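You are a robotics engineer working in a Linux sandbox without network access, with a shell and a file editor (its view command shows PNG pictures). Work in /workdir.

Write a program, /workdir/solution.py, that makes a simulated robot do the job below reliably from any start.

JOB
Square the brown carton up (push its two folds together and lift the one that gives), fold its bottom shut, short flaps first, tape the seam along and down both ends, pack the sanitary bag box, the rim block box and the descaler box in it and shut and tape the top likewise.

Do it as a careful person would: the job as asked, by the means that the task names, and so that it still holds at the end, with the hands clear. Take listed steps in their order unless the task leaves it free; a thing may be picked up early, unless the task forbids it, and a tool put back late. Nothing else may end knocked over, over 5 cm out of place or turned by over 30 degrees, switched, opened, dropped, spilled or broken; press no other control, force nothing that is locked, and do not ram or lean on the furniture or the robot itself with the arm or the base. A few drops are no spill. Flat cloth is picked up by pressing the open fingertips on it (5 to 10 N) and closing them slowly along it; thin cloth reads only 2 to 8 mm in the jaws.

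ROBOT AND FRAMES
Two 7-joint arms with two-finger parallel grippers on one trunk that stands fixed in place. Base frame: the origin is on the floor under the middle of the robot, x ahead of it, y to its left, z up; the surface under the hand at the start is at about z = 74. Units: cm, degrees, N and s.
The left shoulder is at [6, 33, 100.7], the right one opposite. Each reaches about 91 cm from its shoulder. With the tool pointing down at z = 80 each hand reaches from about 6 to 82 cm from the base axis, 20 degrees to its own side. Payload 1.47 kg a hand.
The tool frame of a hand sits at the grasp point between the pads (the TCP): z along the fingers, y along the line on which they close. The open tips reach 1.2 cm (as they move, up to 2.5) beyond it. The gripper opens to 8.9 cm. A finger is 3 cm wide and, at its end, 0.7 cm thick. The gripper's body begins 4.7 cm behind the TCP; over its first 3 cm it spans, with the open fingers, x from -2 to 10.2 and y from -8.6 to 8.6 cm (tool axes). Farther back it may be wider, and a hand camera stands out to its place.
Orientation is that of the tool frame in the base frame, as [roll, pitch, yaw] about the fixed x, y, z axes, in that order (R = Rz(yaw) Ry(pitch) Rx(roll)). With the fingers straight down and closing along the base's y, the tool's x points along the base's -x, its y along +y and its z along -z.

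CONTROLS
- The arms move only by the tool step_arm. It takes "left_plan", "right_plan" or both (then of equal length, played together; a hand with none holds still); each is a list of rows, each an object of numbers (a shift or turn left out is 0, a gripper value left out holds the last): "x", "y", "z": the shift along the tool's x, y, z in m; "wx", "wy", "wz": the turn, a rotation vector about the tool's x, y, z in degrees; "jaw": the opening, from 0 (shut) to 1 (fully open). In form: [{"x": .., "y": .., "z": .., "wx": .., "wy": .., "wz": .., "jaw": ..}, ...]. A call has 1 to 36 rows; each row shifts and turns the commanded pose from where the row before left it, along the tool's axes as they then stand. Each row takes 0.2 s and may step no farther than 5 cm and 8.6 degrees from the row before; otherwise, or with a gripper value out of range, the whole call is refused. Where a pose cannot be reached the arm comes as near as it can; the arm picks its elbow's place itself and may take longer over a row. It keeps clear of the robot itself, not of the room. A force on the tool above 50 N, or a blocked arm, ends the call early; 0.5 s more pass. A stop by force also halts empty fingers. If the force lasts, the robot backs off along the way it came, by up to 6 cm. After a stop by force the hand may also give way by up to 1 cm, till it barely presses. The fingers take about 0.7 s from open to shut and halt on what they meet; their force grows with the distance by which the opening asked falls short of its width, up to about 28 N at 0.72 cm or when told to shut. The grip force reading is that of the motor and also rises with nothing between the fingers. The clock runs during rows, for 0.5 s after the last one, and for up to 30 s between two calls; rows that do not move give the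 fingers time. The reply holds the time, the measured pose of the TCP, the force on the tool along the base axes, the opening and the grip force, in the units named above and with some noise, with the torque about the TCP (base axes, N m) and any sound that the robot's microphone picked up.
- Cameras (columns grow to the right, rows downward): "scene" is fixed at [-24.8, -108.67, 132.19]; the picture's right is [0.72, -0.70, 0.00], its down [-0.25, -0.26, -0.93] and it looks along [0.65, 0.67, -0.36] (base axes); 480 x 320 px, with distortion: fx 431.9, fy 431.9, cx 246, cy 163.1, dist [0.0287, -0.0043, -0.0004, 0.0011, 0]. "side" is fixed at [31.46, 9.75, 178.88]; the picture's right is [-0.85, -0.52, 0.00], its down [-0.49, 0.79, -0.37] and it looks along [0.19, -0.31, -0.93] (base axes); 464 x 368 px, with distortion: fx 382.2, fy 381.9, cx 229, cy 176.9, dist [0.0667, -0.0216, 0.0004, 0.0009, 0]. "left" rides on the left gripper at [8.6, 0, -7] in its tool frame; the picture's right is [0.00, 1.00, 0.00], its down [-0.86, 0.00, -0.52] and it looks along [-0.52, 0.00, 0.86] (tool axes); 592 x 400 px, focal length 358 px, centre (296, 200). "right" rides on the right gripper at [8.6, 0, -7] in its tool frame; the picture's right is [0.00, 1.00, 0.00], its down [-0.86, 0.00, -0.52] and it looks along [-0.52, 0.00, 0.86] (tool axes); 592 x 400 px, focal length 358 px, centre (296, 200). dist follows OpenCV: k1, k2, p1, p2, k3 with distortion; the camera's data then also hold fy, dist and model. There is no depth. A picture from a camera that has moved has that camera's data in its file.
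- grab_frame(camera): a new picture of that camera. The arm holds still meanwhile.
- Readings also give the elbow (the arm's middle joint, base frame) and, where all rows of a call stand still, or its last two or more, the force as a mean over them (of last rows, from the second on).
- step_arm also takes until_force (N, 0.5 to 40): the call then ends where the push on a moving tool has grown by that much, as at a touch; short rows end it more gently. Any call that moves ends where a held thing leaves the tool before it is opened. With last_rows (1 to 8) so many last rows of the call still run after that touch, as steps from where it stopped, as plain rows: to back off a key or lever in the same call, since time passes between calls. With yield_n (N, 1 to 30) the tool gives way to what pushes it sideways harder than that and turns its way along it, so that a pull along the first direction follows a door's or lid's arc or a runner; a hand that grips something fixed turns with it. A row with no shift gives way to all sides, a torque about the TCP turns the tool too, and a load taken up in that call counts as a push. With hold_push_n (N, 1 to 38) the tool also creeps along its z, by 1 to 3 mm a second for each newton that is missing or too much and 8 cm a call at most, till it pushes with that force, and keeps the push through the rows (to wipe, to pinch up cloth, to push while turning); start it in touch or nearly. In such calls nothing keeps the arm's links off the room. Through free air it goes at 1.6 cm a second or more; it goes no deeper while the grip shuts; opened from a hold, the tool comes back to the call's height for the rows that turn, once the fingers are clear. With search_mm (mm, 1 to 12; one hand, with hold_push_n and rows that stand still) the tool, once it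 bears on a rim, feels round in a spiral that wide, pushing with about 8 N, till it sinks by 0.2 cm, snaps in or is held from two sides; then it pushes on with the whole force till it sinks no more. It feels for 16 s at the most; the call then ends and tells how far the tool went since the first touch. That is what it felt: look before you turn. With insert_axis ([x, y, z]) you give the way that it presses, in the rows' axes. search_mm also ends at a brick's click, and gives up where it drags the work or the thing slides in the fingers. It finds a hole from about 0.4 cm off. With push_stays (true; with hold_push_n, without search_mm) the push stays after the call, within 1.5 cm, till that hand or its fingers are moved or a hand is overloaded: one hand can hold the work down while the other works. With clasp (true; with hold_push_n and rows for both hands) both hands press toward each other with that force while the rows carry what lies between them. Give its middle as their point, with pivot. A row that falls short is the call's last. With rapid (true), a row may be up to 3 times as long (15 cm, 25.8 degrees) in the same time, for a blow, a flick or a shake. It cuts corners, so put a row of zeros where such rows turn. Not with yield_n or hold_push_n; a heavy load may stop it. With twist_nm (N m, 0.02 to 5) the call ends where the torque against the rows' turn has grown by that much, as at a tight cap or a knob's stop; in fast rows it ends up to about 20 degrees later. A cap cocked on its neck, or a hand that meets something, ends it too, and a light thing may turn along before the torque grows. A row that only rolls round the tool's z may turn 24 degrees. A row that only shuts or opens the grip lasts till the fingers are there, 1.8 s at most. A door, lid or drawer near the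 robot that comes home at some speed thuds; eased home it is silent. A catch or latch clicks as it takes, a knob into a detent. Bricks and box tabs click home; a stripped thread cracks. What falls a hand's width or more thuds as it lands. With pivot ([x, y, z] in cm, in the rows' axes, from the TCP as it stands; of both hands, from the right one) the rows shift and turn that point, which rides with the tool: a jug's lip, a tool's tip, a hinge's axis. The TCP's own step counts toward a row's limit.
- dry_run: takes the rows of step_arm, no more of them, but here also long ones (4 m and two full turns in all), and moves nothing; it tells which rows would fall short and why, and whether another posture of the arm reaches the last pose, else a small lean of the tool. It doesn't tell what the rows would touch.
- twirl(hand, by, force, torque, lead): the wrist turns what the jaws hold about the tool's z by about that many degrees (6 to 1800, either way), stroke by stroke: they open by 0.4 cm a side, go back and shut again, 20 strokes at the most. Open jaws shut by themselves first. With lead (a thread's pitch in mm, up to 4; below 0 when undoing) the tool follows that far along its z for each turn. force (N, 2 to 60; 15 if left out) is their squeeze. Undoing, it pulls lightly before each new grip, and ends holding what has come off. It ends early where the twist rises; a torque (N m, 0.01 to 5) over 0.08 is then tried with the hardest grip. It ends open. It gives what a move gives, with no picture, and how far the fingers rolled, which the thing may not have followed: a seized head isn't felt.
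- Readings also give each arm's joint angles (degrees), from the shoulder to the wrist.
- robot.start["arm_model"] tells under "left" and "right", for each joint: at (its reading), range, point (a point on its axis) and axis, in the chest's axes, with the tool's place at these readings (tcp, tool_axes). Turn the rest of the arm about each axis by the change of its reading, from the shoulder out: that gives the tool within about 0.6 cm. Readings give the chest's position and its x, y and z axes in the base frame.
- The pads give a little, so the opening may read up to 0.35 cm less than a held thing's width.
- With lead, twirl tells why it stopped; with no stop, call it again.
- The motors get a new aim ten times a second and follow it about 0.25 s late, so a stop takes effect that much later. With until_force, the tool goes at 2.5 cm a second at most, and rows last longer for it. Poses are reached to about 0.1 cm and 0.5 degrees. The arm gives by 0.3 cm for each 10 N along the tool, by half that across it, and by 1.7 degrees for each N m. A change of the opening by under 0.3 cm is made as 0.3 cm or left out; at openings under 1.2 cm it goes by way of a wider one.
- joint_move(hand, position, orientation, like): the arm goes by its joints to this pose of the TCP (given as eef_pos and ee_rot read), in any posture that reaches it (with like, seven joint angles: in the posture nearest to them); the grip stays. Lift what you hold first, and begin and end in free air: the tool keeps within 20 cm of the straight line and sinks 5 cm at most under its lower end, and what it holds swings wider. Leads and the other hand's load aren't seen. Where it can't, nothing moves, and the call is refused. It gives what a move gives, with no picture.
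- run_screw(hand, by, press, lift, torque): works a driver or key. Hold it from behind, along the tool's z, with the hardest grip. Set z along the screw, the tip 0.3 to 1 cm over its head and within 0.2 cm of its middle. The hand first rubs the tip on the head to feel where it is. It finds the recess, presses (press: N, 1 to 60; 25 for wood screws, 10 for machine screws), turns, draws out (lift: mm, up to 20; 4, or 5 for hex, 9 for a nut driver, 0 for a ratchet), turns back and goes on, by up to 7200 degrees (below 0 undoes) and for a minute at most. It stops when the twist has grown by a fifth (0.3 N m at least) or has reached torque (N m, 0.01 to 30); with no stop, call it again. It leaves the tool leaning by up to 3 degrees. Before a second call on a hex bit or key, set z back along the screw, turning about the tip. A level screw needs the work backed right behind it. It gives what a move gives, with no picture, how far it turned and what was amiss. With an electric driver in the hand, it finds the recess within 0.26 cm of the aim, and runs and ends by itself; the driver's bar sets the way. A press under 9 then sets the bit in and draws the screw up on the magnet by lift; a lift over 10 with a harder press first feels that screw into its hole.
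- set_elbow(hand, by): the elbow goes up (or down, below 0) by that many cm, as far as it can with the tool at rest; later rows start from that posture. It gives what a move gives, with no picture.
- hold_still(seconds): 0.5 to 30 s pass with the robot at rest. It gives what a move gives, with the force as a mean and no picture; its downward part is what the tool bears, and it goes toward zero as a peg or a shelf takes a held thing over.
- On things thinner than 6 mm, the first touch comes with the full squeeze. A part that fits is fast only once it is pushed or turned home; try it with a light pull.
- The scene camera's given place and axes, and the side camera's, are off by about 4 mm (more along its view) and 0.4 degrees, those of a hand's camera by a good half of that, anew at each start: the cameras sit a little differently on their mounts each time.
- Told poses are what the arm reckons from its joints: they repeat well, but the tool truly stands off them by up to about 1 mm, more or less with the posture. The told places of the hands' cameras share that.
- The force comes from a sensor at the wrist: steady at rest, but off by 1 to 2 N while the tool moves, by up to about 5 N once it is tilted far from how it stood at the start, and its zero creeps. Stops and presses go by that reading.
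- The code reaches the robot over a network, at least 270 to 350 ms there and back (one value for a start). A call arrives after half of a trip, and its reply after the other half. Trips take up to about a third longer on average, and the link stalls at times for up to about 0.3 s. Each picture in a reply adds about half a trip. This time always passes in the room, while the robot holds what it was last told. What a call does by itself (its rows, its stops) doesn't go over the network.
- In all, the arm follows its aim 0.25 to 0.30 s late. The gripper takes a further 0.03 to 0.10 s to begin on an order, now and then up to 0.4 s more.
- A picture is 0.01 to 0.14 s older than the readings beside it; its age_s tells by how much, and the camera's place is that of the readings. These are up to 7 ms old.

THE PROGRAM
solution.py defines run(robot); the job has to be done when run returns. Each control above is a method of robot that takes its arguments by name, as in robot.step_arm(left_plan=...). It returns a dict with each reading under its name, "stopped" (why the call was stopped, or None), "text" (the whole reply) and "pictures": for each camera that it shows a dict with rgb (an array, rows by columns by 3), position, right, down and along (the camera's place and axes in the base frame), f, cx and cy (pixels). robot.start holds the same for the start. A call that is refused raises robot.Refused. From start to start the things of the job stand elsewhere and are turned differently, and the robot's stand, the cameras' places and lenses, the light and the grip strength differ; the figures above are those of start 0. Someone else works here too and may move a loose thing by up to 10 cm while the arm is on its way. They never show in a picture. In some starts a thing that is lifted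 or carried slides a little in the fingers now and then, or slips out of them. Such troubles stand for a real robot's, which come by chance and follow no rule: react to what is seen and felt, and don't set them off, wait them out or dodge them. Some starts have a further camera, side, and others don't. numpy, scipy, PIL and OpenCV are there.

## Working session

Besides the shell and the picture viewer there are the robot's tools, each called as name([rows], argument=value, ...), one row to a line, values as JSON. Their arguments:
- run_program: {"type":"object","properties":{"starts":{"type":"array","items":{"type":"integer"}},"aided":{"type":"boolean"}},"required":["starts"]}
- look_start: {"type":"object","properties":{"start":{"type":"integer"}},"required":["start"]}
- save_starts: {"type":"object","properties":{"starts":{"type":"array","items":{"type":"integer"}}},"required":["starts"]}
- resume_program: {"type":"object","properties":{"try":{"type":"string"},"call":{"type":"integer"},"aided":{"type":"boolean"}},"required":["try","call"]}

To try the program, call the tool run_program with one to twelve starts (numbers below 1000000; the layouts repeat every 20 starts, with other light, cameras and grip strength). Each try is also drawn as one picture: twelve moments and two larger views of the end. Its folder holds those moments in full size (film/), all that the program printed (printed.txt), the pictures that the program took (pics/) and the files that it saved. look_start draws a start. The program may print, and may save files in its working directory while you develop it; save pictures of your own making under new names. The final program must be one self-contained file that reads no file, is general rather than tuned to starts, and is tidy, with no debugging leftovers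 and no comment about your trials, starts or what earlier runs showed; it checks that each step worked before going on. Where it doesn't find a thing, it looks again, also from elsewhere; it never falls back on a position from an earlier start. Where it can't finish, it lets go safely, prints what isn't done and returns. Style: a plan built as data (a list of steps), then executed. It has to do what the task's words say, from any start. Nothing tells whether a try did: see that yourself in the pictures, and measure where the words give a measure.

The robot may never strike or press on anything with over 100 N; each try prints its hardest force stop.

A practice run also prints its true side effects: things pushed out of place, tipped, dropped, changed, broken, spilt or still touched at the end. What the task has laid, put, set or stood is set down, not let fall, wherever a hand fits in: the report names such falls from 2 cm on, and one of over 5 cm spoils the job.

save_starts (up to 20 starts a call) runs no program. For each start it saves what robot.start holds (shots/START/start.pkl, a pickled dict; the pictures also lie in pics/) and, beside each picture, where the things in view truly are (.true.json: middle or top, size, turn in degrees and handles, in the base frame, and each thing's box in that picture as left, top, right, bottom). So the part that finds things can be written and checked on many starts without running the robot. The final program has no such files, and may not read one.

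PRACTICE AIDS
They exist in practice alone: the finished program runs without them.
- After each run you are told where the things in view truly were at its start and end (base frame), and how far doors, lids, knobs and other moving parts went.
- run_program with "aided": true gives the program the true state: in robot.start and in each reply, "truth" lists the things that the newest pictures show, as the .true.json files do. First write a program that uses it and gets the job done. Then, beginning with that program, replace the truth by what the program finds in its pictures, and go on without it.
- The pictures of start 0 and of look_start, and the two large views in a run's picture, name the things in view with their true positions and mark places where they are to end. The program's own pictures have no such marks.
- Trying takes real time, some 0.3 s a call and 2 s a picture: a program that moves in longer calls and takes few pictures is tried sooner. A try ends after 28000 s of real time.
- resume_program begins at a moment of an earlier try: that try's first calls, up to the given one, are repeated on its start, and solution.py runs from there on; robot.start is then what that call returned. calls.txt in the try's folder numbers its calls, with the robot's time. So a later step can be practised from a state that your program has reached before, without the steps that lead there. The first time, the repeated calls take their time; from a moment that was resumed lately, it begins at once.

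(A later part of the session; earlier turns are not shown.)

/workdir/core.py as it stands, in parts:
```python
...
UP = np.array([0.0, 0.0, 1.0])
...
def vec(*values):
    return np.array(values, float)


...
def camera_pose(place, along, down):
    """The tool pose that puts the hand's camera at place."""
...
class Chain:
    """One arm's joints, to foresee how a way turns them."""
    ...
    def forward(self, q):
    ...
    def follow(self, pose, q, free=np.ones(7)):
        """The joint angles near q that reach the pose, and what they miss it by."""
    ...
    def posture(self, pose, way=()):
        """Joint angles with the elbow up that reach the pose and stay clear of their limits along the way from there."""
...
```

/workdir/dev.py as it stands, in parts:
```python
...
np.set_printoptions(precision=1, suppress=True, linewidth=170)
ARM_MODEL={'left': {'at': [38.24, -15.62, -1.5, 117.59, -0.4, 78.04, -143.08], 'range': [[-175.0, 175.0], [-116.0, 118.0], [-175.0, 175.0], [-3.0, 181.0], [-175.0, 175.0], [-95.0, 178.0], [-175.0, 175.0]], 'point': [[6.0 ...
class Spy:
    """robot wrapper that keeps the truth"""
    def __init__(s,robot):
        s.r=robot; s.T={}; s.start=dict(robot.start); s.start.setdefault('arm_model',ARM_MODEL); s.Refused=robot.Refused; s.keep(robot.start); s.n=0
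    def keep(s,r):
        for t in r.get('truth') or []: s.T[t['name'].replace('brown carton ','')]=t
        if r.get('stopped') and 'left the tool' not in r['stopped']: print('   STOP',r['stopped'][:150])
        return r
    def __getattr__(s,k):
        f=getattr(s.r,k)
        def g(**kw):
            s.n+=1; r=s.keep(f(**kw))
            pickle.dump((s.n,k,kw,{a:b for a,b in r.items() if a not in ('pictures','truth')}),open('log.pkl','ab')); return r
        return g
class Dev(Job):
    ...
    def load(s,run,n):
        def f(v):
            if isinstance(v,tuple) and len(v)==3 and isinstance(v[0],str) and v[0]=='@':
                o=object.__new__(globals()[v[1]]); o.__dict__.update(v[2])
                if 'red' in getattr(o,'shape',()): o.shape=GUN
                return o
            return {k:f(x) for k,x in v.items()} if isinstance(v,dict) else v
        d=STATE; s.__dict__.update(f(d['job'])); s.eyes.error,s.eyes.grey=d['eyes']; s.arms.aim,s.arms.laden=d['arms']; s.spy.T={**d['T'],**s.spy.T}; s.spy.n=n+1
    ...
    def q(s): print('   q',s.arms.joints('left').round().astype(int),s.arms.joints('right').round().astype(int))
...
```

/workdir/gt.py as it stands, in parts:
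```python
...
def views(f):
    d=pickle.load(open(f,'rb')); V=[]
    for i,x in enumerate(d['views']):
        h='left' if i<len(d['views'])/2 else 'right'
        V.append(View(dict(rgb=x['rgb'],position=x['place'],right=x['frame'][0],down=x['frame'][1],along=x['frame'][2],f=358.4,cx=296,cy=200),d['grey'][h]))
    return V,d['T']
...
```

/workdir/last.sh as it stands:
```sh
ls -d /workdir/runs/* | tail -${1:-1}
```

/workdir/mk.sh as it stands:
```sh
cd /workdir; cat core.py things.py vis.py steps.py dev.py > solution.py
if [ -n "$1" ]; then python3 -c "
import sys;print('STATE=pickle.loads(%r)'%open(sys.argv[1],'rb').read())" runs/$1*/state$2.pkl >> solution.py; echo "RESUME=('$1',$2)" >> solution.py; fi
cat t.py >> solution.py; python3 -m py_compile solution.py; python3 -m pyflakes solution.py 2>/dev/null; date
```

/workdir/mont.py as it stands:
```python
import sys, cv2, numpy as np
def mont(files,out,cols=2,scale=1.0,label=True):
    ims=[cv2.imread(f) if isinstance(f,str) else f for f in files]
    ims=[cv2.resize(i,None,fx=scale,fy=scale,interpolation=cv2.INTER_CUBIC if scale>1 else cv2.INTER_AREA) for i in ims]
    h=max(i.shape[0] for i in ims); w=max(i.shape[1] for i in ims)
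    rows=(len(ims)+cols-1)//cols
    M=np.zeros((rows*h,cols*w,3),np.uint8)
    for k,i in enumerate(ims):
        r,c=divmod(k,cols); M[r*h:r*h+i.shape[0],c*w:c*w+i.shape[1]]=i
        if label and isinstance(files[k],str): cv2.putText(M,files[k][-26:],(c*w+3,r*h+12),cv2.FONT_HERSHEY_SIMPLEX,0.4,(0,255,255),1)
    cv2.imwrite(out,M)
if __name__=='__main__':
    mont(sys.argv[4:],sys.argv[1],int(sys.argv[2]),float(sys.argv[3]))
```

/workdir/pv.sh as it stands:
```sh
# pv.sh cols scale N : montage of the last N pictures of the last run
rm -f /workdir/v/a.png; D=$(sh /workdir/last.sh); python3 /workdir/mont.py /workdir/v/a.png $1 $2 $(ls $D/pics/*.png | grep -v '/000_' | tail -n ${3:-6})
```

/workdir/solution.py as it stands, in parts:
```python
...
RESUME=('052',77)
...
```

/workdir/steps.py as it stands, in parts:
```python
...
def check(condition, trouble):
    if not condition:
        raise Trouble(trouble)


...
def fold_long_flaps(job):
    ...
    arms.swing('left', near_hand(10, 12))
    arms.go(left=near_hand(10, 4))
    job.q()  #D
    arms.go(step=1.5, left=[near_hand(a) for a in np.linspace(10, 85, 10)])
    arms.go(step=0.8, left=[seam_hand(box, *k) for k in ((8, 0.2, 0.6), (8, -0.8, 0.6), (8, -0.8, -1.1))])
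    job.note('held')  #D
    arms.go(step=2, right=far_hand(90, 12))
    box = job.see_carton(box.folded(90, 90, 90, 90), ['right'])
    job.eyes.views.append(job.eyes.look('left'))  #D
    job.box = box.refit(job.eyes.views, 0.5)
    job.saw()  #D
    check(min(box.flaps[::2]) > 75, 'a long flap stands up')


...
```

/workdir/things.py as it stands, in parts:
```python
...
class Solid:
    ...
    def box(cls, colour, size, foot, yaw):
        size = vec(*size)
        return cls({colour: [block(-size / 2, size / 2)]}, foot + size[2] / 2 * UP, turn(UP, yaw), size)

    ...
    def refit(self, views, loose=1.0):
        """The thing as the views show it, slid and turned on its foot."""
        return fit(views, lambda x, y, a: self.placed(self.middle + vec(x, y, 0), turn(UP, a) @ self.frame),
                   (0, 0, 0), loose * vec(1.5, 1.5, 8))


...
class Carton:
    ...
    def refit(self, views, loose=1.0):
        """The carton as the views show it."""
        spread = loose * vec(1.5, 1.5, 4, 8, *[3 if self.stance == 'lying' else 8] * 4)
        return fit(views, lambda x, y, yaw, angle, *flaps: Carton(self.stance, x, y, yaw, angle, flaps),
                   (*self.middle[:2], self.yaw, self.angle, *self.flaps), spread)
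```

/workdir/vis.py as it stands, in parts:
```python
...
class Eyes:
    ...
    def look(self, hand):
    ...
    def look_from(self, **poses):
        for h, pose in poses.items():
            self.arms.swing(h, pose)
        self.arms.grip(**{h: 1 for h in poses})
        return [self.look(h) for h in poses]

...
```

View /workdir/v/a.png

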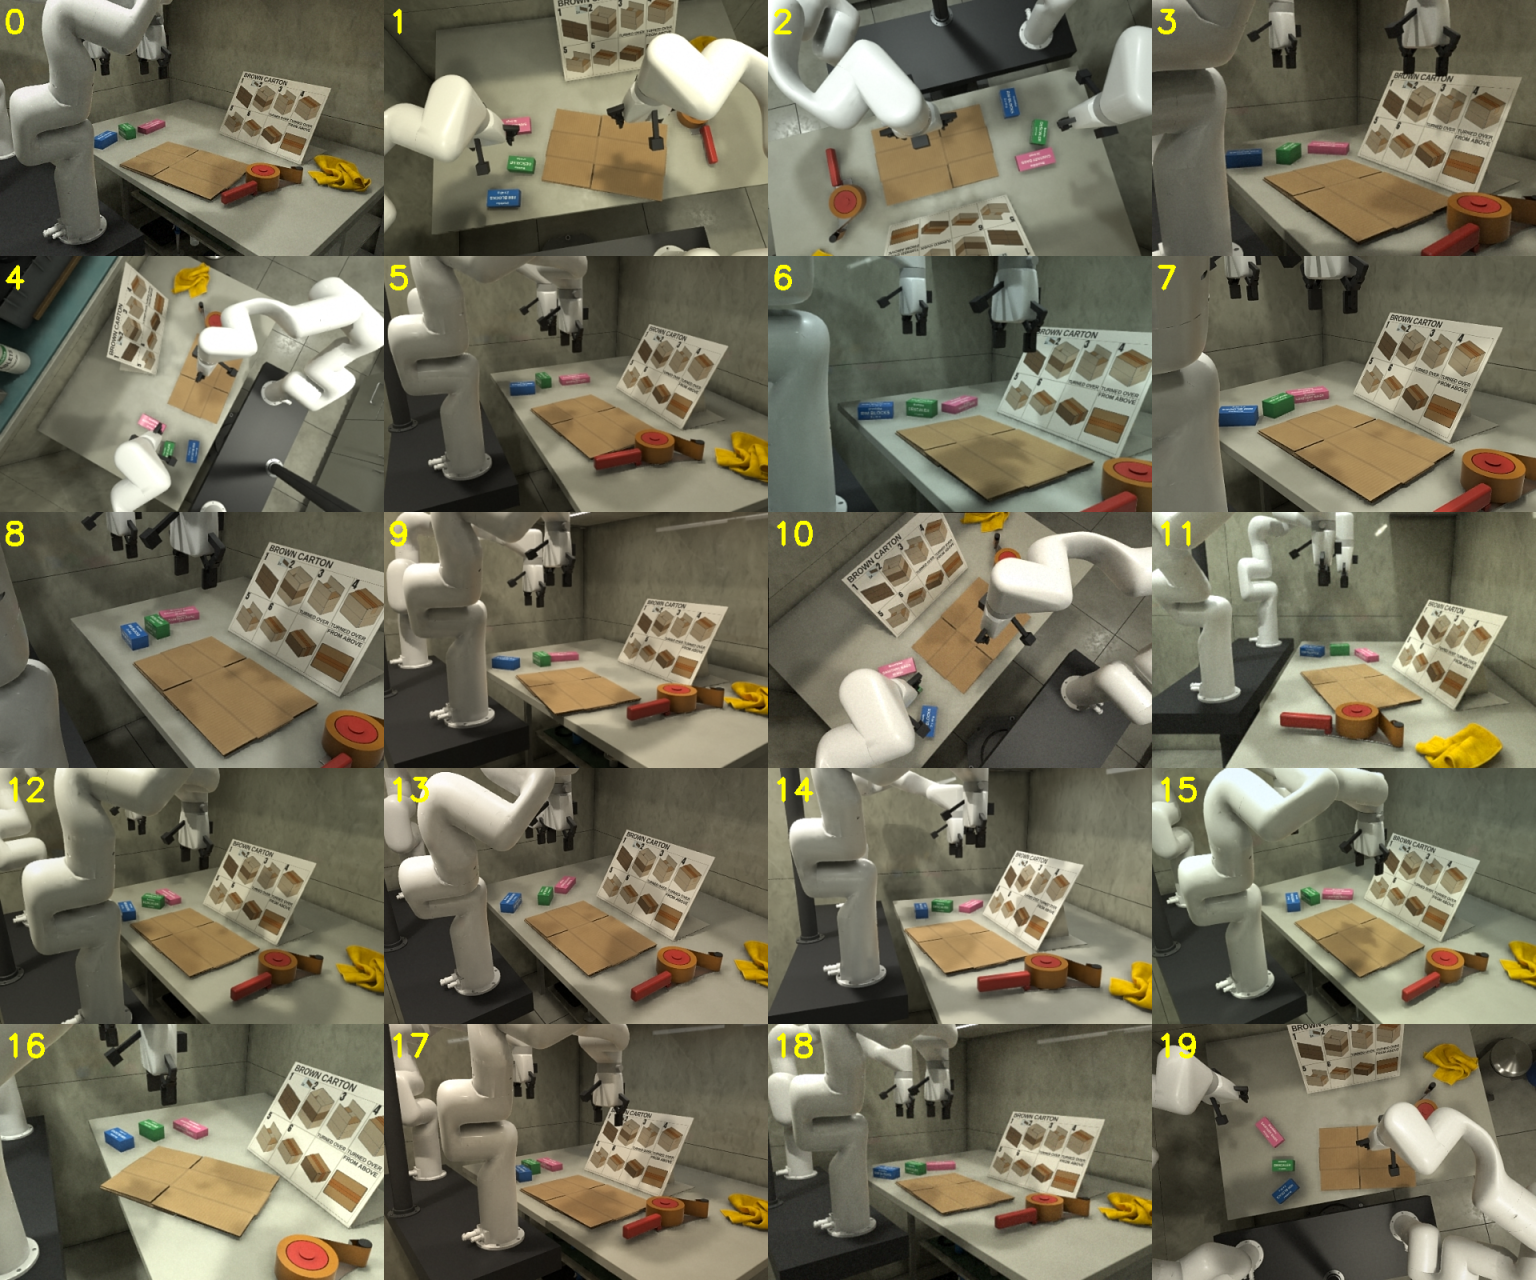

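```bash
cd /workdir && cat > t.py <<'E'
def run(robot):
    job=Dev(robot); job.load(*RESUME)
    for h,place,target in (('left',(30,25,118),(80,5,140)),('right',(28,-50,112),(80,-30,140)),('left',(32,12,150),(80,-5,142)),('right',(30,-35,150),(80,-45,142))):
        place=vec(*place)
        try: job.eyes.look_from(**{h:camera_pose(place,vec(*target)-place,UP)})
        except Trouble as t: print(t); job.eyes.look(h)
        job.q()
E
sed -i 's/place,UP)/place,-UP)/' t.py; python3 - <<'E'
import numpy as np
exec(open('/workdir/core.py').read())
src=open('/workdir/dev.py').read(); exec(src[src.index('ARM_MODEL='):src.index('class Spy')])
np.set_printoptions(precision=0,suppress=True)
for h,place,target in (('left',(45,25,118),(90,10,125)),('right',(45,-50,118),(90,-35,125)),('left',(45,25,135),(90,10,130)),('right',(45,-50,135),(90,-35,130)),('left',(40,25,118),(60,-20,130)),('right',(40,-50,118),(60,-0,130))):
  for d in (-UP,UP):
    ch=Chain(ARM_MODEL[h],vec(0,0,100.7),np.eye(3)); place=vec(*place); P=camera_pose(place,vec(*target)-place,d); q=ch.posture(P); print(h,place,d[2],P[0],q,round(ch.follow(P,q)[1],1),ch.forward(q)[2][5])
E
```

```text
left [ 45.  25. 118.] -1.0 [ 55.  22. 116.] [  10.   -7.    0.  154.  173.   97. -175.] 0.1 [ 32.  29. 106.]
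left [ 45.  25. 118.] 1.0 [ 54.  22. 123.] [ 15. -32.   0. 138.  25.   8. 154.] 0.0 [ 29.  27. 126.]
right [ 45. -50. 118.] -1.0 [ 55. -47. 116.] [ -34.    2.    0.  145.  140.  106. -153.] 0.0 [ 32. -51. 105.]
right [ 45. -50. 118.] 1.0 [ 54. -47. 123.] [-31. -24.   0. 123.  68.  49.  98.] 0.0 [ 30. -47. 132.]
left [ 45.  25. 135.] -1.0 [ 54.  22. 130.] [  7.  -9.   0. 142. -11. -69.   9.] 0.0 [ 37.  29. 113.]
left [ 45.  25. 135.] 1.0 [ 55.  22. 138.] [ 11. -19.   0.  94.   8.  53. 171.] 0.0 [ 32.  28. 147.]
right [ 45. -50. 135.] -1.0 [ 54. -47. 130.] [ -34.  -22.    0.  135.  130.   70. -128.] 0.0 [ 29. -49. 124.]
right [ 45. -50. 135.] 1.0 [ 55. -47. 138.] [-31. -10.   0.  82.  39.  72. 131.] 0.0 [ 32. -48. 149.]
left [ 40.  25. 118.] -1.0 [ 44.  15. 117.] [  -1.   -5.    0.  156.  132.  119. -149.] 0.0 [ 32.  34. 104.]
left [ 40.  25. 118.] 1.0 [ 44.  17. 124.] [ -5. -37.   0. 133.  74.  71.  90.] 0.0 [ 27.  35. 132.]
right [ 40. -50. 118.] -1.0 [ 44. -40. 117.] [ -45.   11.    0.  138.  101.  137. -134.] 0.0 [ 31. -58. 103.]
right [ 40. -50. 118.] 1.0 [ 43. -41. 124.] [-50. -11.   0. 108.  66. 114.  73.] 0.0 [ 28. -60. 134.]
```

```bash
cd /workdir && cat > t.py <<'E'
def run(robot):
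    job=Dev(robot); job.load(*RESUME)
    for h,place,target in (('left',(36,25,120),(80,5,130)),('right',(36,-50,120),(80,-32,130)),('left',(36,25,136),(80,5,138)),('right',(36,-50,136),(80,-32,138))):
        place=vec(*place)
        try: job.eyes.look_from(**{h:camera_pose(place,vec(*target)-place,UP)})
        except Trouble as t: print(t); job.eyes.look(h)
        job.q()
E
sh mk.sh 052 77
```

```text
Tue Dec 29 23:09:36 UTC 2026
```

resume_program(try="052_start2", call=77, aided=true)

```text
start 2: the program ran to its end; ended at 213 s after 13 calls; force stops 0; side effects: none; picture: runs/056_start2/film.png
truly, at the start (base frame, cm): brown carton middle [40.5, -6.5, 74.2], turned -90.0 degrees; sanitary bag box middle [51.5, 19.0, 75.4], turned -90.0 degrees; brown carton inside top [36.0, -6.5, 82.8], turned -90.0 degrees; rim block box middle [29.8, 15.5, 76.0], turned -4.0 degrees; descaler box middle [42.7, 22.7, 76.3], turned -23.0 degrees; brown carton back wall middle [40.5, -23.5, 75.2], turned to 178.0 degrees (shut 90.0, open 0.0); brown carton back bottom flap middle [31.1, -23.5, 75.2], turned to 0.0 degrees (shut 90.0, open 0.0); brown carton left wall middle [40.5, -3.0, 74.9], turned to 2.0 degrees (shut 90.0, open 0.0); brown carton front bottom flap middle [31.1, -6.5, 74.2], turned to 0.0 degrees (shut 90.0, open 0.0); brown carton left bottom flap middle [31.5, -3.0, 74.9], turned to 0.0 degrees (shut 90.0, open 0.0); brown carton right wall middle [40.5, -27.0, 74.5], turned to 2.0 degrees (shut 90.0, open 0.0); brown carton right bottom flap middle [31.5, -27.0, 74.5], turned to -0.0 degrees (shut 90.0, open 0.0); brown carton back top flap middle [49.9, -23.5, 75.2], turned to 0.0 degrees (shut 90.0, open 0.0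); brown carton front top flap middle [49.9, -6.5, 74.2], turned to 0.0 degrees (shut 90.0, open 0.0); brown carton left top flap middle [49.5, -3.0, 74.9], turned to 0.0 degrees (shut 90.0, open 0.0); brown carton right top flap middle [49.5, -27.0, 74.5], turned to -0.0 degrees (shut 90.0, open 0.0)
truly, at the end (base frame, cm): brown carton middle [36.7, -15.6, 87.6], turned -121.0 degrees; sanitary bag box middle [51.5, 19.0, 75.4], turned -90.0 degrees; brown carton inside top [44.1, -20.1, 92.1], turned -121.0 degrees; rim block box middle [29.8, 15.5, 76.0], turned -4.0 degrees; descaler box middle [42.7, 22.7, 76.3], turned -23.0 degrees
truly, parts that move: brown carton back wall turns from 90 (shut) to 0 (open) degrees: 178 at the start, 90.5 to 178 on the way, 90.5 at the end; brown carton back bottom flap turns from 90 (shut) to 0 (open) degrees: 0 at the start, -0.7 to 0 on the way, -0.7 at the end; brown carton left wall turns from 90 (shut) to 0 (open) degrees: 2 at the start, 2 to 89.5 on the way, 89.5 at the end; brown carton front bottom flap turns from 90 (shut) to 0 (open) degrees: 0 at the start, 0 to 0 on the way, 0 at the end; brown carton left bottom flap turns from 90 (shut) to 0 (open) degrees: 0 at the start, 0 to 68.3 on the way, 68.3 at the end; brown carton right wall turns from 90 (shut) to 0 (open) degrees: 2 at the start, 2 to 89.5 on the way, 89.5 at the end; brown carton right bottom flap turns from 90 (shut) to 0 (open) degrees: -0 at the start, -0 to 72.5 on the way, 72.5 at the end; brown carton back top flap turns from 90 (shut) to 0 (open) degrees: 0 at the start, 0 to 0 on the way, 0 at the end
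   q [  -8  -34    0  120 -127  -40  -57] [-45 -30  -2 121  44  89 -37]
   q [  -8  -34    0  120 -127  -40  -57] [-49 -37   1 130  71  71  94]
   q [ 11 -38   1 109  15  49 164] [-49 -37   1 130  71  71  94]
   q [ 11 -38   1 109  15  49 164] [-47 -25   1  94  56  82 118]
```

```bash
cd /workdir && sh pv.sh 2 1 4; ls $(sh last.sh)/pics | tail -8
```

```text
105_left.json
105_left.png
109_right.json
109_right.png
112_left.json
112_left.png
116_right.json
116_right.png
```

View /workdir/v/a.png

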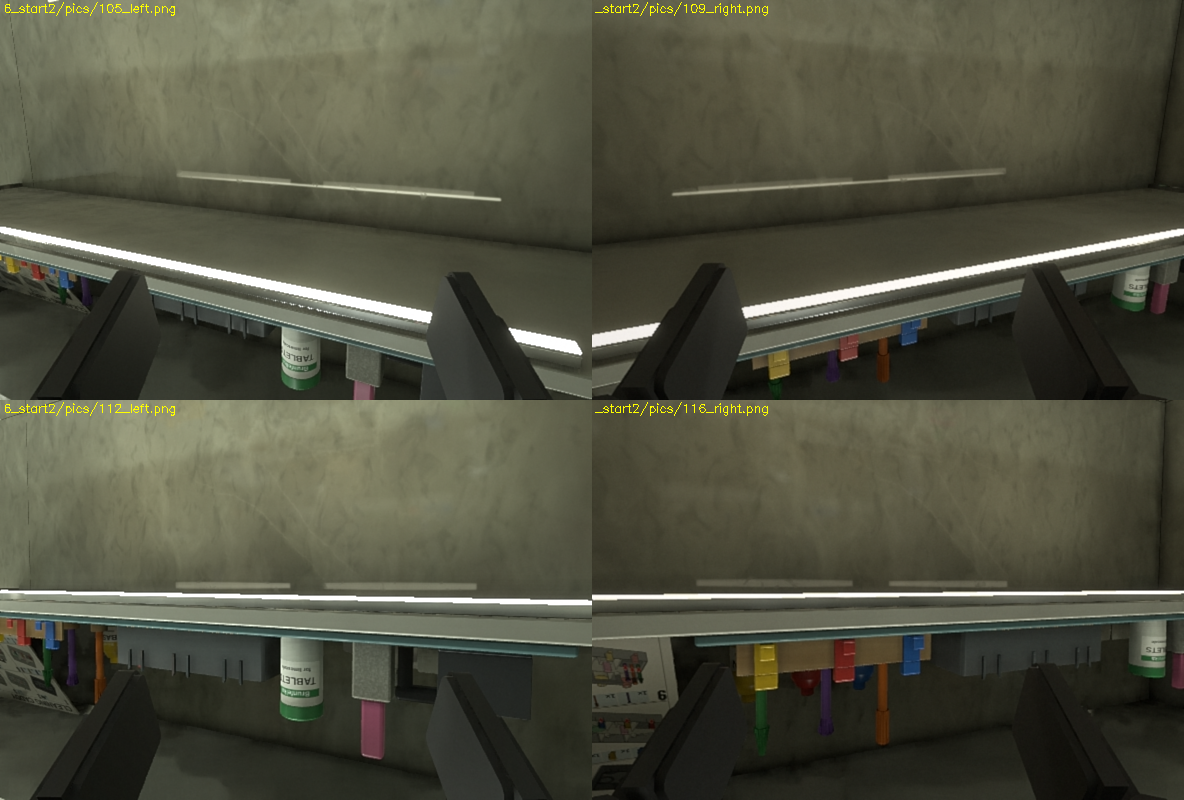

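```bash
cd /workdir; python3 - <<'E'
import json,numpy as np,cv2
np.set_printoptions(precision=1,suppress=True)
D='runs/056_start2/pics/'
for n,cols in (('105_left',(30,200,400)),('112_left',(30,200,450)),('109_right',(170,380,560)),('116_right',(60,400,560))):
    im=cv2.imread(D+n+'.png').astype(int).mean(2)
    for c in cols:
        col=im[:,c]; g=np.diff(col); idx=[i for i in range(170,399) if abs(g[i])>9 and abs(g[i])>=abs(g[i-1]) and abs(g[i])>=abs(g[min(i+1,398)])]
        print(n,c,[(i,int(col[i-2]),int(col[min(i+3,399)])) for i in idx][:7])
def plane(n,a,b):
    p=json.load(open(D+n+'.json')); F=np.array([p['right'],p['down'],p['along']]); r=lambda u:np.array([(u[0]-296)/p['f'],(u[1]-200)/p['f'],1])@F
    N=np.cross(r(a),r(b)); N/=np.linalg.norm(N); return N,N@p['position']
def line(A,B):
    for y in (20,0,-20,-40):
        M=np.array([[A[0][0],A[0][2]],[B[0][0],B[0][2]]]); print('  y',y,np.linalg.solve(M,[A[1]-A[0][1]*y,B[1]-B[0][1]*y]),end='')
    print()
line(plane('105_left',(0,246),(400,337)),plane('112_left',(0,201),(592,217)))
line(plane('105_left',(0,253),(400,351)),plane('112_left',(0,212),(592,245)))
line(plane('105_left',(0,229),(580,347)),plane('112_left',(0,192),(592,202)))
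E
```

```text
105_left 30 [(187, 47, 70), (231, 106, 254), (239, 254, 124), (249, 102, 136), (259, 129, 115), (261, 130, 85), (269, 86, 87)]
105_left 200 [(171, 92, 125), (178, 138, 81), (207, 44, 70), (265, 100, 254), (274, 255, 99), (288, 61, 126), (301, 123, 86)]
105_left 400 [(185, 83, 118), (190, 118, 158), (193, 194, 81), (305, 101, 254), (316, 255, 108), (319, 156, 143), (321, 108, 124)]
112_left 30 [(190, 68, 255), (193, 255, 133), (201, 130, 141), (212, 134, 73), (217, 73, 92), (219, 90, 87), (236, 77, 27)]
112_left 200 [(181, 77, 120), (188, 120, 80), (193, 80, 255), (196, 255, 138), (204, 118, 92), (207, 77, 129), (222, 122, 68)]
112_left 450 [(182, 72, 116), (189, 117, 75), (197, 80, 255), (201, 255, 117), (214, 78, 94), (217, 83, 110), (235, 112, 84)]
109_right 170 [(181, 61, 90), (186, 90, 140), (189, 136, 58), (227, 30, 44), (303, 77, 245), (314, 243, 106), (322, 116, 79)]
109_right 380 [(173, 92, 86), (175, 100, 56), (205, 33, 48), (265, 75, 252), (274, 251, 82), (289, 44, 100), (300, 100, 75)]
109_right 560 [(188, 13, 42), (233, 83, 254), (241, 252, 77), (251, 70, 98), (261, 96, 63), (265, 54, 30), (280, 31, 17)]
116_right 60 [(194, 58, 253), (198, 253, 83), (211, 53, 69), (214, 57, 95), (234, 93, 100), (236, 96, 92), (300, 70, 64)]
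116_right 400 [(180, 62, 93), (186, 92, 53), (191, 53, 254), (195, 254, 93), (203, 82, 79), (205, 72, 101), (219, 102, 72)]
116_right 560 [(190, 39, 253), (193, 253, 82), (200, 79, 99), (214, 108, 51), (219, 51, 122), (236, 129, 157), (240, 155, 156)]
  y 20 [ 65.8 138.1]  y 0 [ 65.8 138.2]  y -20 [ 65.8 138.3]  y -40 [ 65.8 138.4]
  y 20 [ 66.7 140.1]  y 0 [ 66.6 140.1]  y -20 [ 66.6 140.1]  y -40 [ 66.5 140.2]
  y 20 [ 68.8 137.2]  y 0 [ 68.9 137.2]  y -20 [ 68.9 137.2]  y -40 [ 69.  137.2]
```

```bash
cd /workdir && python3 - <<'E'
import json,numpy as np,cv2,glob
from mont import mont
ims=[]
S=2.6
X,Y=np.meshgrid(np.arange(115,5,-1/S),np.arange(55,-60,-1/S),indexing='ij')
for k in range(20):
    acc=np.zeros(X.shape+(3,)); wt=np.zeros(X.shape+(1,))
    for cam in ('scene','side','left','right'):
        f=f'shots/{k}/pics/000_{cam}'
        if not glob.glob(f+'.png'): continue
        p=json.load(open(f+'.json')); im=cv2.imread(f+'.png'); F=np.array([p['right'],p['down'],p['along']])
        L=(np.dstack([X,Y,X*0+74])-p['position'])@F.T; u=L[...,:2]/np.maximum(L[...,2:],1); r2=(u**2).sum(-1,keepdims=True); d=p.get('dist',[0,0])
        u=u*(1+d[0]*r2+d[1]*r2**2)*p['f']+[p['cx'],p['cy']]
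        ok=((u[...,0]>0)&(u[...,0]<im.shape[1]-1)&(u[...,1]>0)&(u[...,1]<im.shape[0]-1)&(r2[...,0]<1.2))[...,None]*(1 if cam in('scene','side') else 1e-3)
        acc+=cv2.remap(im,u[...,0].astype('f4'),u[...,1].astype('f4'),1)*ok; wt+=ok
    im=(acc/np.maximum(wt,1e-9)).astype(np.uint8)
    for x in (20,30,100): cv2.line(im,(0,int((115-x)*S)),(im.shape[1],int((115-x)*S)),(0,255,0),1)
    cv2.putText(im,str(k),(5,30),0,1,(0,255,255),2); ims.append(im)
mont(ims,'v/a.png',5,1)
E
```

```text
(no output)
```

View /workdir/v/a.png

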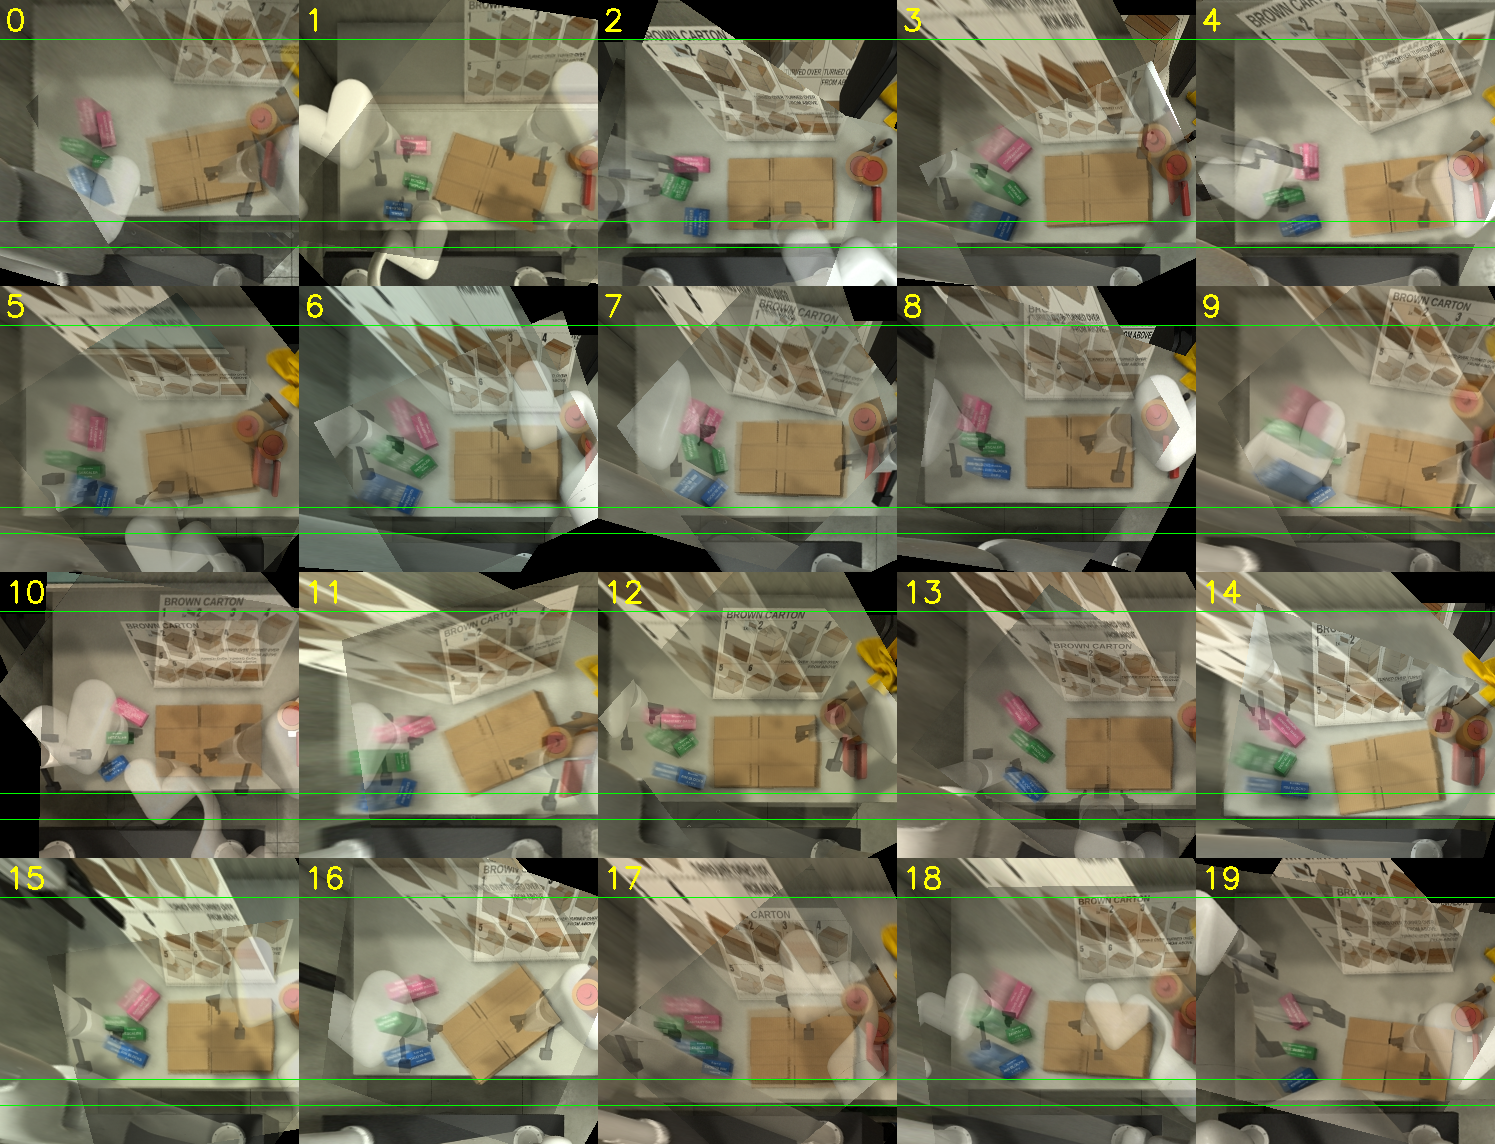

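```bash
cd /workdir; cat ks.py; cat ka.sh
```

```text
"""offline kinematic run of the whole plan"""
import sys,pickle,re as _re
from lay import load
src=''.join(open(f).read() for f in ('core.py','things.py','vis.py','steps.py'))
exec('\n'.join(l for l in src.split('\n') if not l.endswith('#D')))
np.set_printoptions(precision=1,suppress=True,linewidth=190)
GUNS={0:(55.7,-52.6,-8),2:(45.6,-47.3,1),4:(46,-52.2,8),6:(50.4,-57.9,1),7:(50,-52.2,-7),8:(55.5,-47.9,1),9:(52.2,-60,-5),10:(55.2,-57.7,1),11:(45.6,-55.4,-7),12:(50.7,-42.2,1),16:(55,-61.8,20),1:(50.7,-53.5,-4),3:(46.8,-52.1,6),5:(51.1,-49.4,-5),17:(45.5,-52.9,0),19:(48,-51.3,3)}
def segdist(a,b,c,d):
    P=np.linspace(a,b,9); Q=np.linspace(c,d,9); return np.linalg.norm(P[:,None]-Q[None],axis=2).min()
class Fake:
    Refused=KeyError
    def __init__(s,k):
        s.start=st=pickle.load(open(f'shots/{k}/start.pkl','rb'))
        s.C={h:Chain(st['arm_model'][h],vec(*st['chest position']),np.array(st['chest axes'])) for h in HANDS}
        s.q={h:vec(*st[h+'_joint angles']) for h in HANDS}; s.cmd={h:s.C[h].forward(s.q[h])[:2] for h in HANDS}; s.t=0; s.reset(); s.trace=[]
    def reset(s): s.m=dict(miss=np.zeros(2),lim=np.full(2,999.),j=[0,0],j3=np.zeros(2),arms=99,ez=np.full(2,999.),base=np.full(2,99.),reach=np.zeros(2),close=np.full(2,99.),ey=np.zeros(2),ex=np.full(2,99.))
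    def links(s,h):
        p,R,P,D=s.C[h].forward(s.q[h]); return [(P[0],P[3]),(P[3],P[5]),(P[6],p-5*R[:,2]),(P[5],P[6])],P
    def meas(s,miss):
        m=s.m; Ls=[]
        for i,h in enumerate(HANDS):
            q=s.q[h]; c=s.C[h]; mar=np.minimum(q-c.low,c.high-q); m['miss'][i]=max(m['miss'][i],miss.get(h,0))
            if mar.min()<m['lim'][i]: m['lim'][i]=mar.min(); m['j'][i]=int(mar.argmin())+1
            L,P=s.links(h); Ls.append(L); m['ez'][i]=min(m['ez'][i],P[3][2]); m['ey'][i]=max(m['ey'][i],abs(P[3][1])); m['ex'][i]=min(m['ex'][i],P[3][0]); d=np.linalg.norm(P[5]-P[0]); m['reach'][i]=max(m['reach'][i],d); m['close'][i]=min(m['close'][i],d)
            m['j3'][i]=max(m['j3'][i],abs(q[2]))
            m['base'][i]=min(m['base'][i],*[segdist(*l,vec(6,y,74),vec(6,y,100.7)) for l in L[2:] for y in (33,-33)])
        m['arms']=min(m['arms'],*[segdist(*a,*b) for a in Ls[0] for b in Ls[1]])
    def reply(s):
        r={'chest position':s.start['chest position'],'chest axes':s.start['chest axes'],'text':'','stopped':None,'clock':s.t}
        for h in HANDS:
            p,R,P,_=s.C[h].forward(s.q[h]); r.update({h+'_eef_pos':p,h+'_ee_rot':Rotation.from_matrix(R).as_euler('xyz',degrees=True),h+'_joint angles':s.q[h],h+'_contact_force':np.zeros(3),h+'_gripper_width':2,h+'_grasp_force':9,h+'_elbow':P[3]})
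        return r
    def hold_still(s,seconds): s.t+=seconds; return s.reply()
    def step_arm(s,left_plan=None,right_plan=None,until_force=None):
        plans={h:p for h,p in zip(HANDS,(left_plan,right_plan)) if p}
        for i in range(len(next(iter(plans.values())))):
            miss={}
            for h,rows in plans.items():
                row=rows[i]; p,R=s.cmd[h]; d=vec(*[row.get(a,0) for a in 'xyz'])*100; w=np.radians([row.get(a,0) for a in ('wx','wy','wz')])
                assert np.linalg.norm(d)<5.001 and np.degrees(np.linalg.norm(w))<8.601
                s.cmd[h]=(p+R@d,R@cv2.Rodrigues(w)[0]); s.q[h],miss[h]=s.C[h].follow(s.cmd[h],s.q[h])
            s.t+=0.2
            if i%2: s.meas(miss)
        s.meas(miss); s.t+=1
        if V>1: print('     ',f"a{s.m['arms']:.0f} m{s.m['miss'].max():.1f}",s.q['left'].round().astype(int),s.q['right'].round().astype(int),len(rows),sys._getframe(2).f_code.co_name,sys._getframe(3).f_code.co_name)
        return s.reply()
    def joint_move(s,hand,position,orientation,like):
        c=s.C[hand]; g=(vec(*position),Rotation.from_euler('xyz',orientation,degrees=True).as_matrix()); q0=s.q[hand]; q1,miss=c.follow(g,vec(*like)); p0=s.cmd[hand][0]; dev=sink=0
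        for k in np.linspace(0,1,13)[1:]:
            s.q[hand]=q0+k*(q1-q0); p=c.forward(s.q[hand])[0]; dev=max(dev,np.linalg.norm(np.linspace(p0,g[0],30)-p,axis=1).min()); sink=max(sink,min(p0[2],g[0][2])-p[2]); s.meas({hand:miss})
        s.cmd[hand]=g; s.t+=3; s.m['dev']=max(s.m.get('dev',0),dev); s.m['sink']=max(s.m.get('sink',0),sink)
        if V>1: print('      swing',hand,q1.round().astype(int),f'dev{dev:.0f} sink{sink:.0f}')
        return s.reply()
    def set_elbow(s,hand,by):
        c=s.C[hand]; z0=c.forward(s.q[hand])[2][3][2]
        for _ in range(80):
            p,R,P,D=c.forward(s.q[hand]); J=np.vstack([np.cross(D,p-P).T,20*D.T]); n=np.linalg.svd(J)[2][-1]*3
            best=max((c.follow(s.cmd[hand],np.clip(s.q[hand]+k*n,c.low,c.high))[0] for k in (-1,1)),key=lambda q:np.sign(by)*c.forward(q)[2][3][2])
            z=c.forward(best)[2][3][2]
            if np.sign(by)*(z-P[3][2])<0.005 or abs(z-z0)>abs(by): break
            s.q[hand]=best; s.meas({})
        s.t+=2
        if V>1: print('      elbow',hand,s.q[hand].round().astype(int))
        return s.reply()
def check(c,t): pass
def runk(k):
    global spot_good,spot_gun,spot_carton,taped
    T=load(k)
    if not all(n in T for n in ('brown carton','brown carton back wall',*GOODS)): print(k,'skip',list(T)); return
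    R=Fake(k); job=Job(R); E=job.eyes
    m=(vec(*T['brown carton']['centre'])+vec(*T['brown carton back wall']['centre']))/2; flat=flat_carton(m[0],m[1],T['brown carton']['yaw'])
    goods={n:Solid.box(GOODS[n][0],GOODS[n][1],at_height(T[n]['centre'],0),T[n]['yaw']) for n in GOODS}
    g=GUNS.get(k,(m[0]+5,m[1]-32,0)); gun=Solid(GUN,vec(g[0],g[1],76.9),turn(UP,g[2]))
    Solid.refit=lambda s,*a:s; E.look=lambda h:None; E.calibrate=lambda h,v,t:v; E.in_hand=lambda h,t,g:g; taped=lambda *a:1
    spot_good=lambda v,n,floor=0:goods[n] if not floor else goods[n].placed(at_height(job.box.rim(GOODS[n][3],0,0),3),turn(UP,330)); spot_gun=lambda v:gun; spot_carton=lambda v,e,s:e or flat
    out=[]
    for st in PLAN:
        R.reset()
        if V>1: print(st.name)
        try: st.action(job,*st.arguments); bad=''
        except Trouble as t: bad=str(t)
        m=R.m; out.append(m)
        flag=bad or m['lim'].min()<3 or m['arms']<11.5 or m['base'].min()<15 or m['miss'].max()>.3 or m['ez'].min()<108 or m['close'].min()<15 or m.get('dev',0)>17 or m.get('sink',0)>5.5
        if V or flag: print(f"{k:2d} {st.name[:26]:26s} miss{m['miss']} lim{m['lim'].round()}J{m['j']} j3{m['j3'].round()} arms{m['arms']:.0f} base{m['base'].round()} ez{m['ez'].round()} ey{m['ey'].round()} reach{m['reach'].round()} close{m['close'].round()} dev{m.get('dev',0):.0f},{m.get('sink',0):.0f} {bad}")
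        if bad: break
    print(k,'spot',job.spot,'t',round(R.t))
if __name__=='__main__':
    V=int(sys.argv[1])
    for k in map(int,sys.argv[2:]): runk(k)
cd /workdir; (python3 ks.py 0 0 1 2 3 4 5 6 7 8 9 > /tmp/ka.txt &  python3 ks.py 0 10 11 12 13 14 15 16 17 18 > /tmp/kb.txt; wait); cat /tmp/ka.txt /tmp/kb.txt | sed 's/j3\[[^]]*\] //; s/ey\[[^]]*\] //; s/  */ /g; s/\.\]/]/g; s/\. / /g' | cut -c1-190
```

```bash
cd /workdir && python3 - <<'E'
s=open('ks.py').read()
s=s.replace("m['j3'][i]=max(m['j3'][i],abs(q[2]))","""m['j3'][i]=max(m['j3'][i],abs(q[2]))
            p,R,_,D=c.forward(q); B=[(p-25.5*R[:,2],4.8),(P[5]+5*D[5],5),(P[5]-5*D[5],5),(p+R@vec(9.3,0,-7.5),2.8),(p,3),(p-8*R[:,2]+3*R[:,1],4.5),(p-8*R[:,2]-3*R[:,1],4.5),(P[3],7)]
            sh=min(np.hypot(max(0,66-b[0]),max(0,137.5-b[2]))-r for b,r in B); m['shelf']=min(m.get('shelf',99),sh); s.sh=min(getattr(s,'sh',99),sh)
            lf=min([np.hypot(max(0,(57.5-0.146*b[1]+(min(b[2],100.5)-74)*0.51-b[0])*0.89),max(0,b[2]-100.5,-40-b[1],b[1]-10))-r for b,r in B]); m['leaf']=min(m.get('leaf',99),lf); s.lf=min(getattr(s,'lf',99),lf)""")
s=s.replace("""f"a{s.m['arms']:.0f} m{s.m['miss'].max():.1f}",""","""f"a{s.m['arms']:.0f} m{s.m['miss'].max():.1f} sh{s.sh:.1f} lf{s.lf:.1f}",""")
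s=s.replace("plans={h:p for","s.sh=s.lf=99; plans={h:p for").replace("        c=s.C[hand]; g=(vec","        s.sh=s.lf=99; c=s.C[hand]; g=(vec").replace("f'dev{dev:.0f} sink{sink:.0f}')","f'dev{dev:.0f} sink{sink:.0f} sh{s.sh:.1f} lf{s.lf:.1f}')")
s=s.replace("flag=bad or","flag=bad or m.get('shelf',99)<2 or m.get('leaf',99)<1 or").replace(""",{m.get('sink',0):.0f} {bad}""",""",{m.get('sink',0):.0f} sh{m.get('shelf',99):.1f} lf{m.get('leaf',99):.1f} {bad}""")
s=s.replace("def check(c,t): pass","def check(c,t): pass\nRoller.bear=lambda *a:None")
open('ks.py','w').write(s)
s=open('steps.py').read()
s=s.replace("""    job.eyes.views.append(job.eyes.look('left'))  #D
    job.box = box.refit(job.eyes.views, 0.5)
""","""    job.eyes.views.append(job.eyes.look('left'))  #D
    job.box = box.refit(job.eyes.views, 0.5)  #D
""")
open('steps.py','w').write(s)
E
python3 ks.py 1 2 14 | sed 's/j3\[[^]]*\] //; s/ey\[[^]]*\] //; s/ez\[[^]]*\] //; s/close\[[^]]*\] //;s/base\[[^]]*\] //; s/  */ /g; s/\.\]/]/g; s/\. / /g' | cut -c1-170
```

```text
 2 find the things miss[0 0] lim[31 36]J[7, 7] arms31 reach[46 57] dev5,0 sh8.5 lf18.2 
 2 make room at the folds miss[0 0] lim[44 29]J[4, 4] arms25 reach[45 40] dev5,0 sh20.8 lf9.6 
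 2 push the folds together an miss[0 0] lim[36 35]J[7, 4] arms32 reach[40 40] dev2,0 sh19.3 lf9.8 
 2 stand the carton up miss[0 0] lim[26 51]J[6, 4] arms25 reach[57 45] dev10,1 sh14.4 lf16.4 
 2 square the carton miss[0 0] lim[48 41]J[4, 4] arms23 reach[62 46] dev4,0 sh11.9 lf12.0 
 2 fold the short bottom flap miss[0 0] lim[48 33]J[4, 4] arms17 reach[62 43] dev4,0 sh6.5 lf9.6 
 2 fold the long bottom flaps miss[0 0] lim[43 28]J[7, 4] arms12 reach[58 61] dev8,5 sh-0.7 lf-0.6 
 2 take the tape gun for the miss[0 0] lim[47 8]J[7, 4] arms22 reach[49 59] dev3,1 sh3.8 lf20.2 
 2 tape the bottom seam miss[0 0] lim[40 38]J[7, 4] arms18 reach[49 65] dev0,0 sh-1.9 lf7.4 
 2 put the tape gun back afte miss[0 0] lim[54 9]J[4, 4] arms26 reach[40 50] dev0,0 sh23.3 lf21.8 
 2 check the bottom seam miss[0 0] lim[48 14]J[4, 4] arms30 reach[40 43] dev4,0 sh21.0 lf26.4 
 2 turn the carton over miss[0 0] lim[34 14]J[7, 7] arms34 reach[57 43] dev1,0 sh11.0 lf-1.6 
 2 spread the long flaps miss[0 0] lim[24 60]J[7, 4] arms14 reach[54 51] dev3,0 sh8.8 lf5.7 
 2 pack the sanitary bag box miss[0 0] lim[48 60]J[4, 4] arms31 reach[56 43] dev1,0 sh14.4 lf7.0 
 2 pack the rim block box miss[0 0] lim[ 8 60]J[4, 4] arms27 reach[58 43] dev4,0 sh18.4 lf12.3 
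 2 pack the descaler box miss[0 0] lim[21 60]J[4, 4] arms29 reach[57 43] dev8,0 sh15.9 lf12.3 
 2 fold the short top flaps i miss[0 0] lim[48 27]J[4, 4] arms17 reach[58 43] dev4,0 sh11.9 lf7.0 
 2 fold the long top flaps sh miss[0 0] lim[ 4 20]J[7, 7] arms13 reach[57 58] dev8,3 sh8.9 lf-4.1 
 2 take the tape gun for the miss[0 0] lim[35 8]J[7, 4] arms22 reach[49 54] dev3,1 sh9.3 lf15.5 
 2 tape the top seam miss[0 0] lim[27 55]J[7, 6] arms22 reach[49 61] dev0,0 sh4.4 lf4.5 
 2 put the tape gun back afte miss[0 0] lim[39 9]J[7, 4] arms26 reach[40 46] dev0,0 sh24.8 lf21.8 
 2 check the top seam miss[0 0] lim[46 15]J[7, 4] arms28 reach[39 43] dev5,0 sh21.0 lf24.8 
2 spot [ 44 -20.5 74 ] t 636
14 find the things miss[0 0] lim[29 36]J[7, 7] arms35 reach[46 57] dev4,0 sh9.1 lf16.0 
14 make room at the folds miss[0 0] lim[46 25]J[4, 4] arms25 reach[46 42] dev4,0 sh20.9 lf10.1 
14 push the folds together an miss[0 0] lim[40 28]J[7, 4] arms32 reach[42 41] dev1,0 sh21.0 lf10.1 
14 stand the carton up miss[0 0] lim[29 56]J[6, 4] arms26 reach[60 45] dev11,0 sh11.6 lf16.4 
14 square the carton miss[0 0] lim[48 41]J[4, 4] arms24 reach[62 46] dev4,0 sh11.9 lf12.0 
14 fold the short bottom flap miss[0 0] lim[48 33]J[4, 4] arms17 reach[62 43] dev4,0 sh6.5 lf9.6 
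14 fold the long bottom flaps miss[0 0] lim[43 28]J[7, 4] arms12 reach[58 61] dev8,5 sh-0.7 lf-0.6 
14 take the tape gun for the miss[0 0] lim[47 8]J[7, 4] arms24 reach[49 58] dev3,0 sh3.8 lf20.1 
14 tape the bottom seam miss[0 0] lim[40 39]J[7, 4] arms18 reach[49 64] dev0,0 sh-1.9 lf7.4 
14 put the tape gun back afte miss[0 0] lim[54 9]J[4, 4] arms26 reach[40 50] dev0,0 sh23.6 lf25.7 
14 check the bottom seam miss[0 0] lim[48 15]J[4, 4] arms30 reach[40 43] dev4,0 sh21.0 lf26.4 
14 turn the carton over miss[0 0] lim[34 14]J[7, 7] arms34 reach[57 43] dev1,0 sh11.0 lf-1.6 
14 spread the long flaps miss[0 0] lim[24 60]J[7, 4] arms14 reach[54 51] dev3,0 sh8.8 lf5.7 
14 pack the sanitary bag box miss[0 0] lim[49 60]J[4, 4] arms31 reach[56 43] dev1,0 sh12.5 lf3.8 
14 pack the rim block box miss[0 0] lim[13 60]J[4, 4] arms27 reach[58 43] dev4,0 sh18.1 lf12.3 
14 pack the descaler box miss[0 0] lim[19 60]J[4, 4] arms29 reach[57 43] dev7,0 sh17.3 lf12.8 
14 fold the short top flaps i miss[0 0] lim[48 27]J[4, 4] arms17 reach[58 43] dev4,0 sh11.9 lf7.0 
14 fold the long top flaps sh miss[0 0] lim[ 4 20]J[7, 7] arms13 reach[57 58] dev8,3 sh8.9 lf-4.1 
14 take the tape gun for the miss[0 0] lim[35 8]J[7, 4] arms25 reach[49 54] dev3,0 sh9.4 lf15.5 
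14 tape the top seam miss[0 0] lim[27 55]J[7, 6] arms22 reach[49 61] dev0,0 sh4.5 lf4.5 
14 put the tape gun back afte miss[0 0] lim[39 10]J[7, 4] arms26 reach[40 46] dev0,0 sh25.0 lf25.7 
14 check the top seam miss[0 0] lim[46 15]J[7, 4] arms28 reach[39 43] dev5,0 sh21.0 lf24.8 
14 spot [ 44 -20.5 74 ] t 637
```

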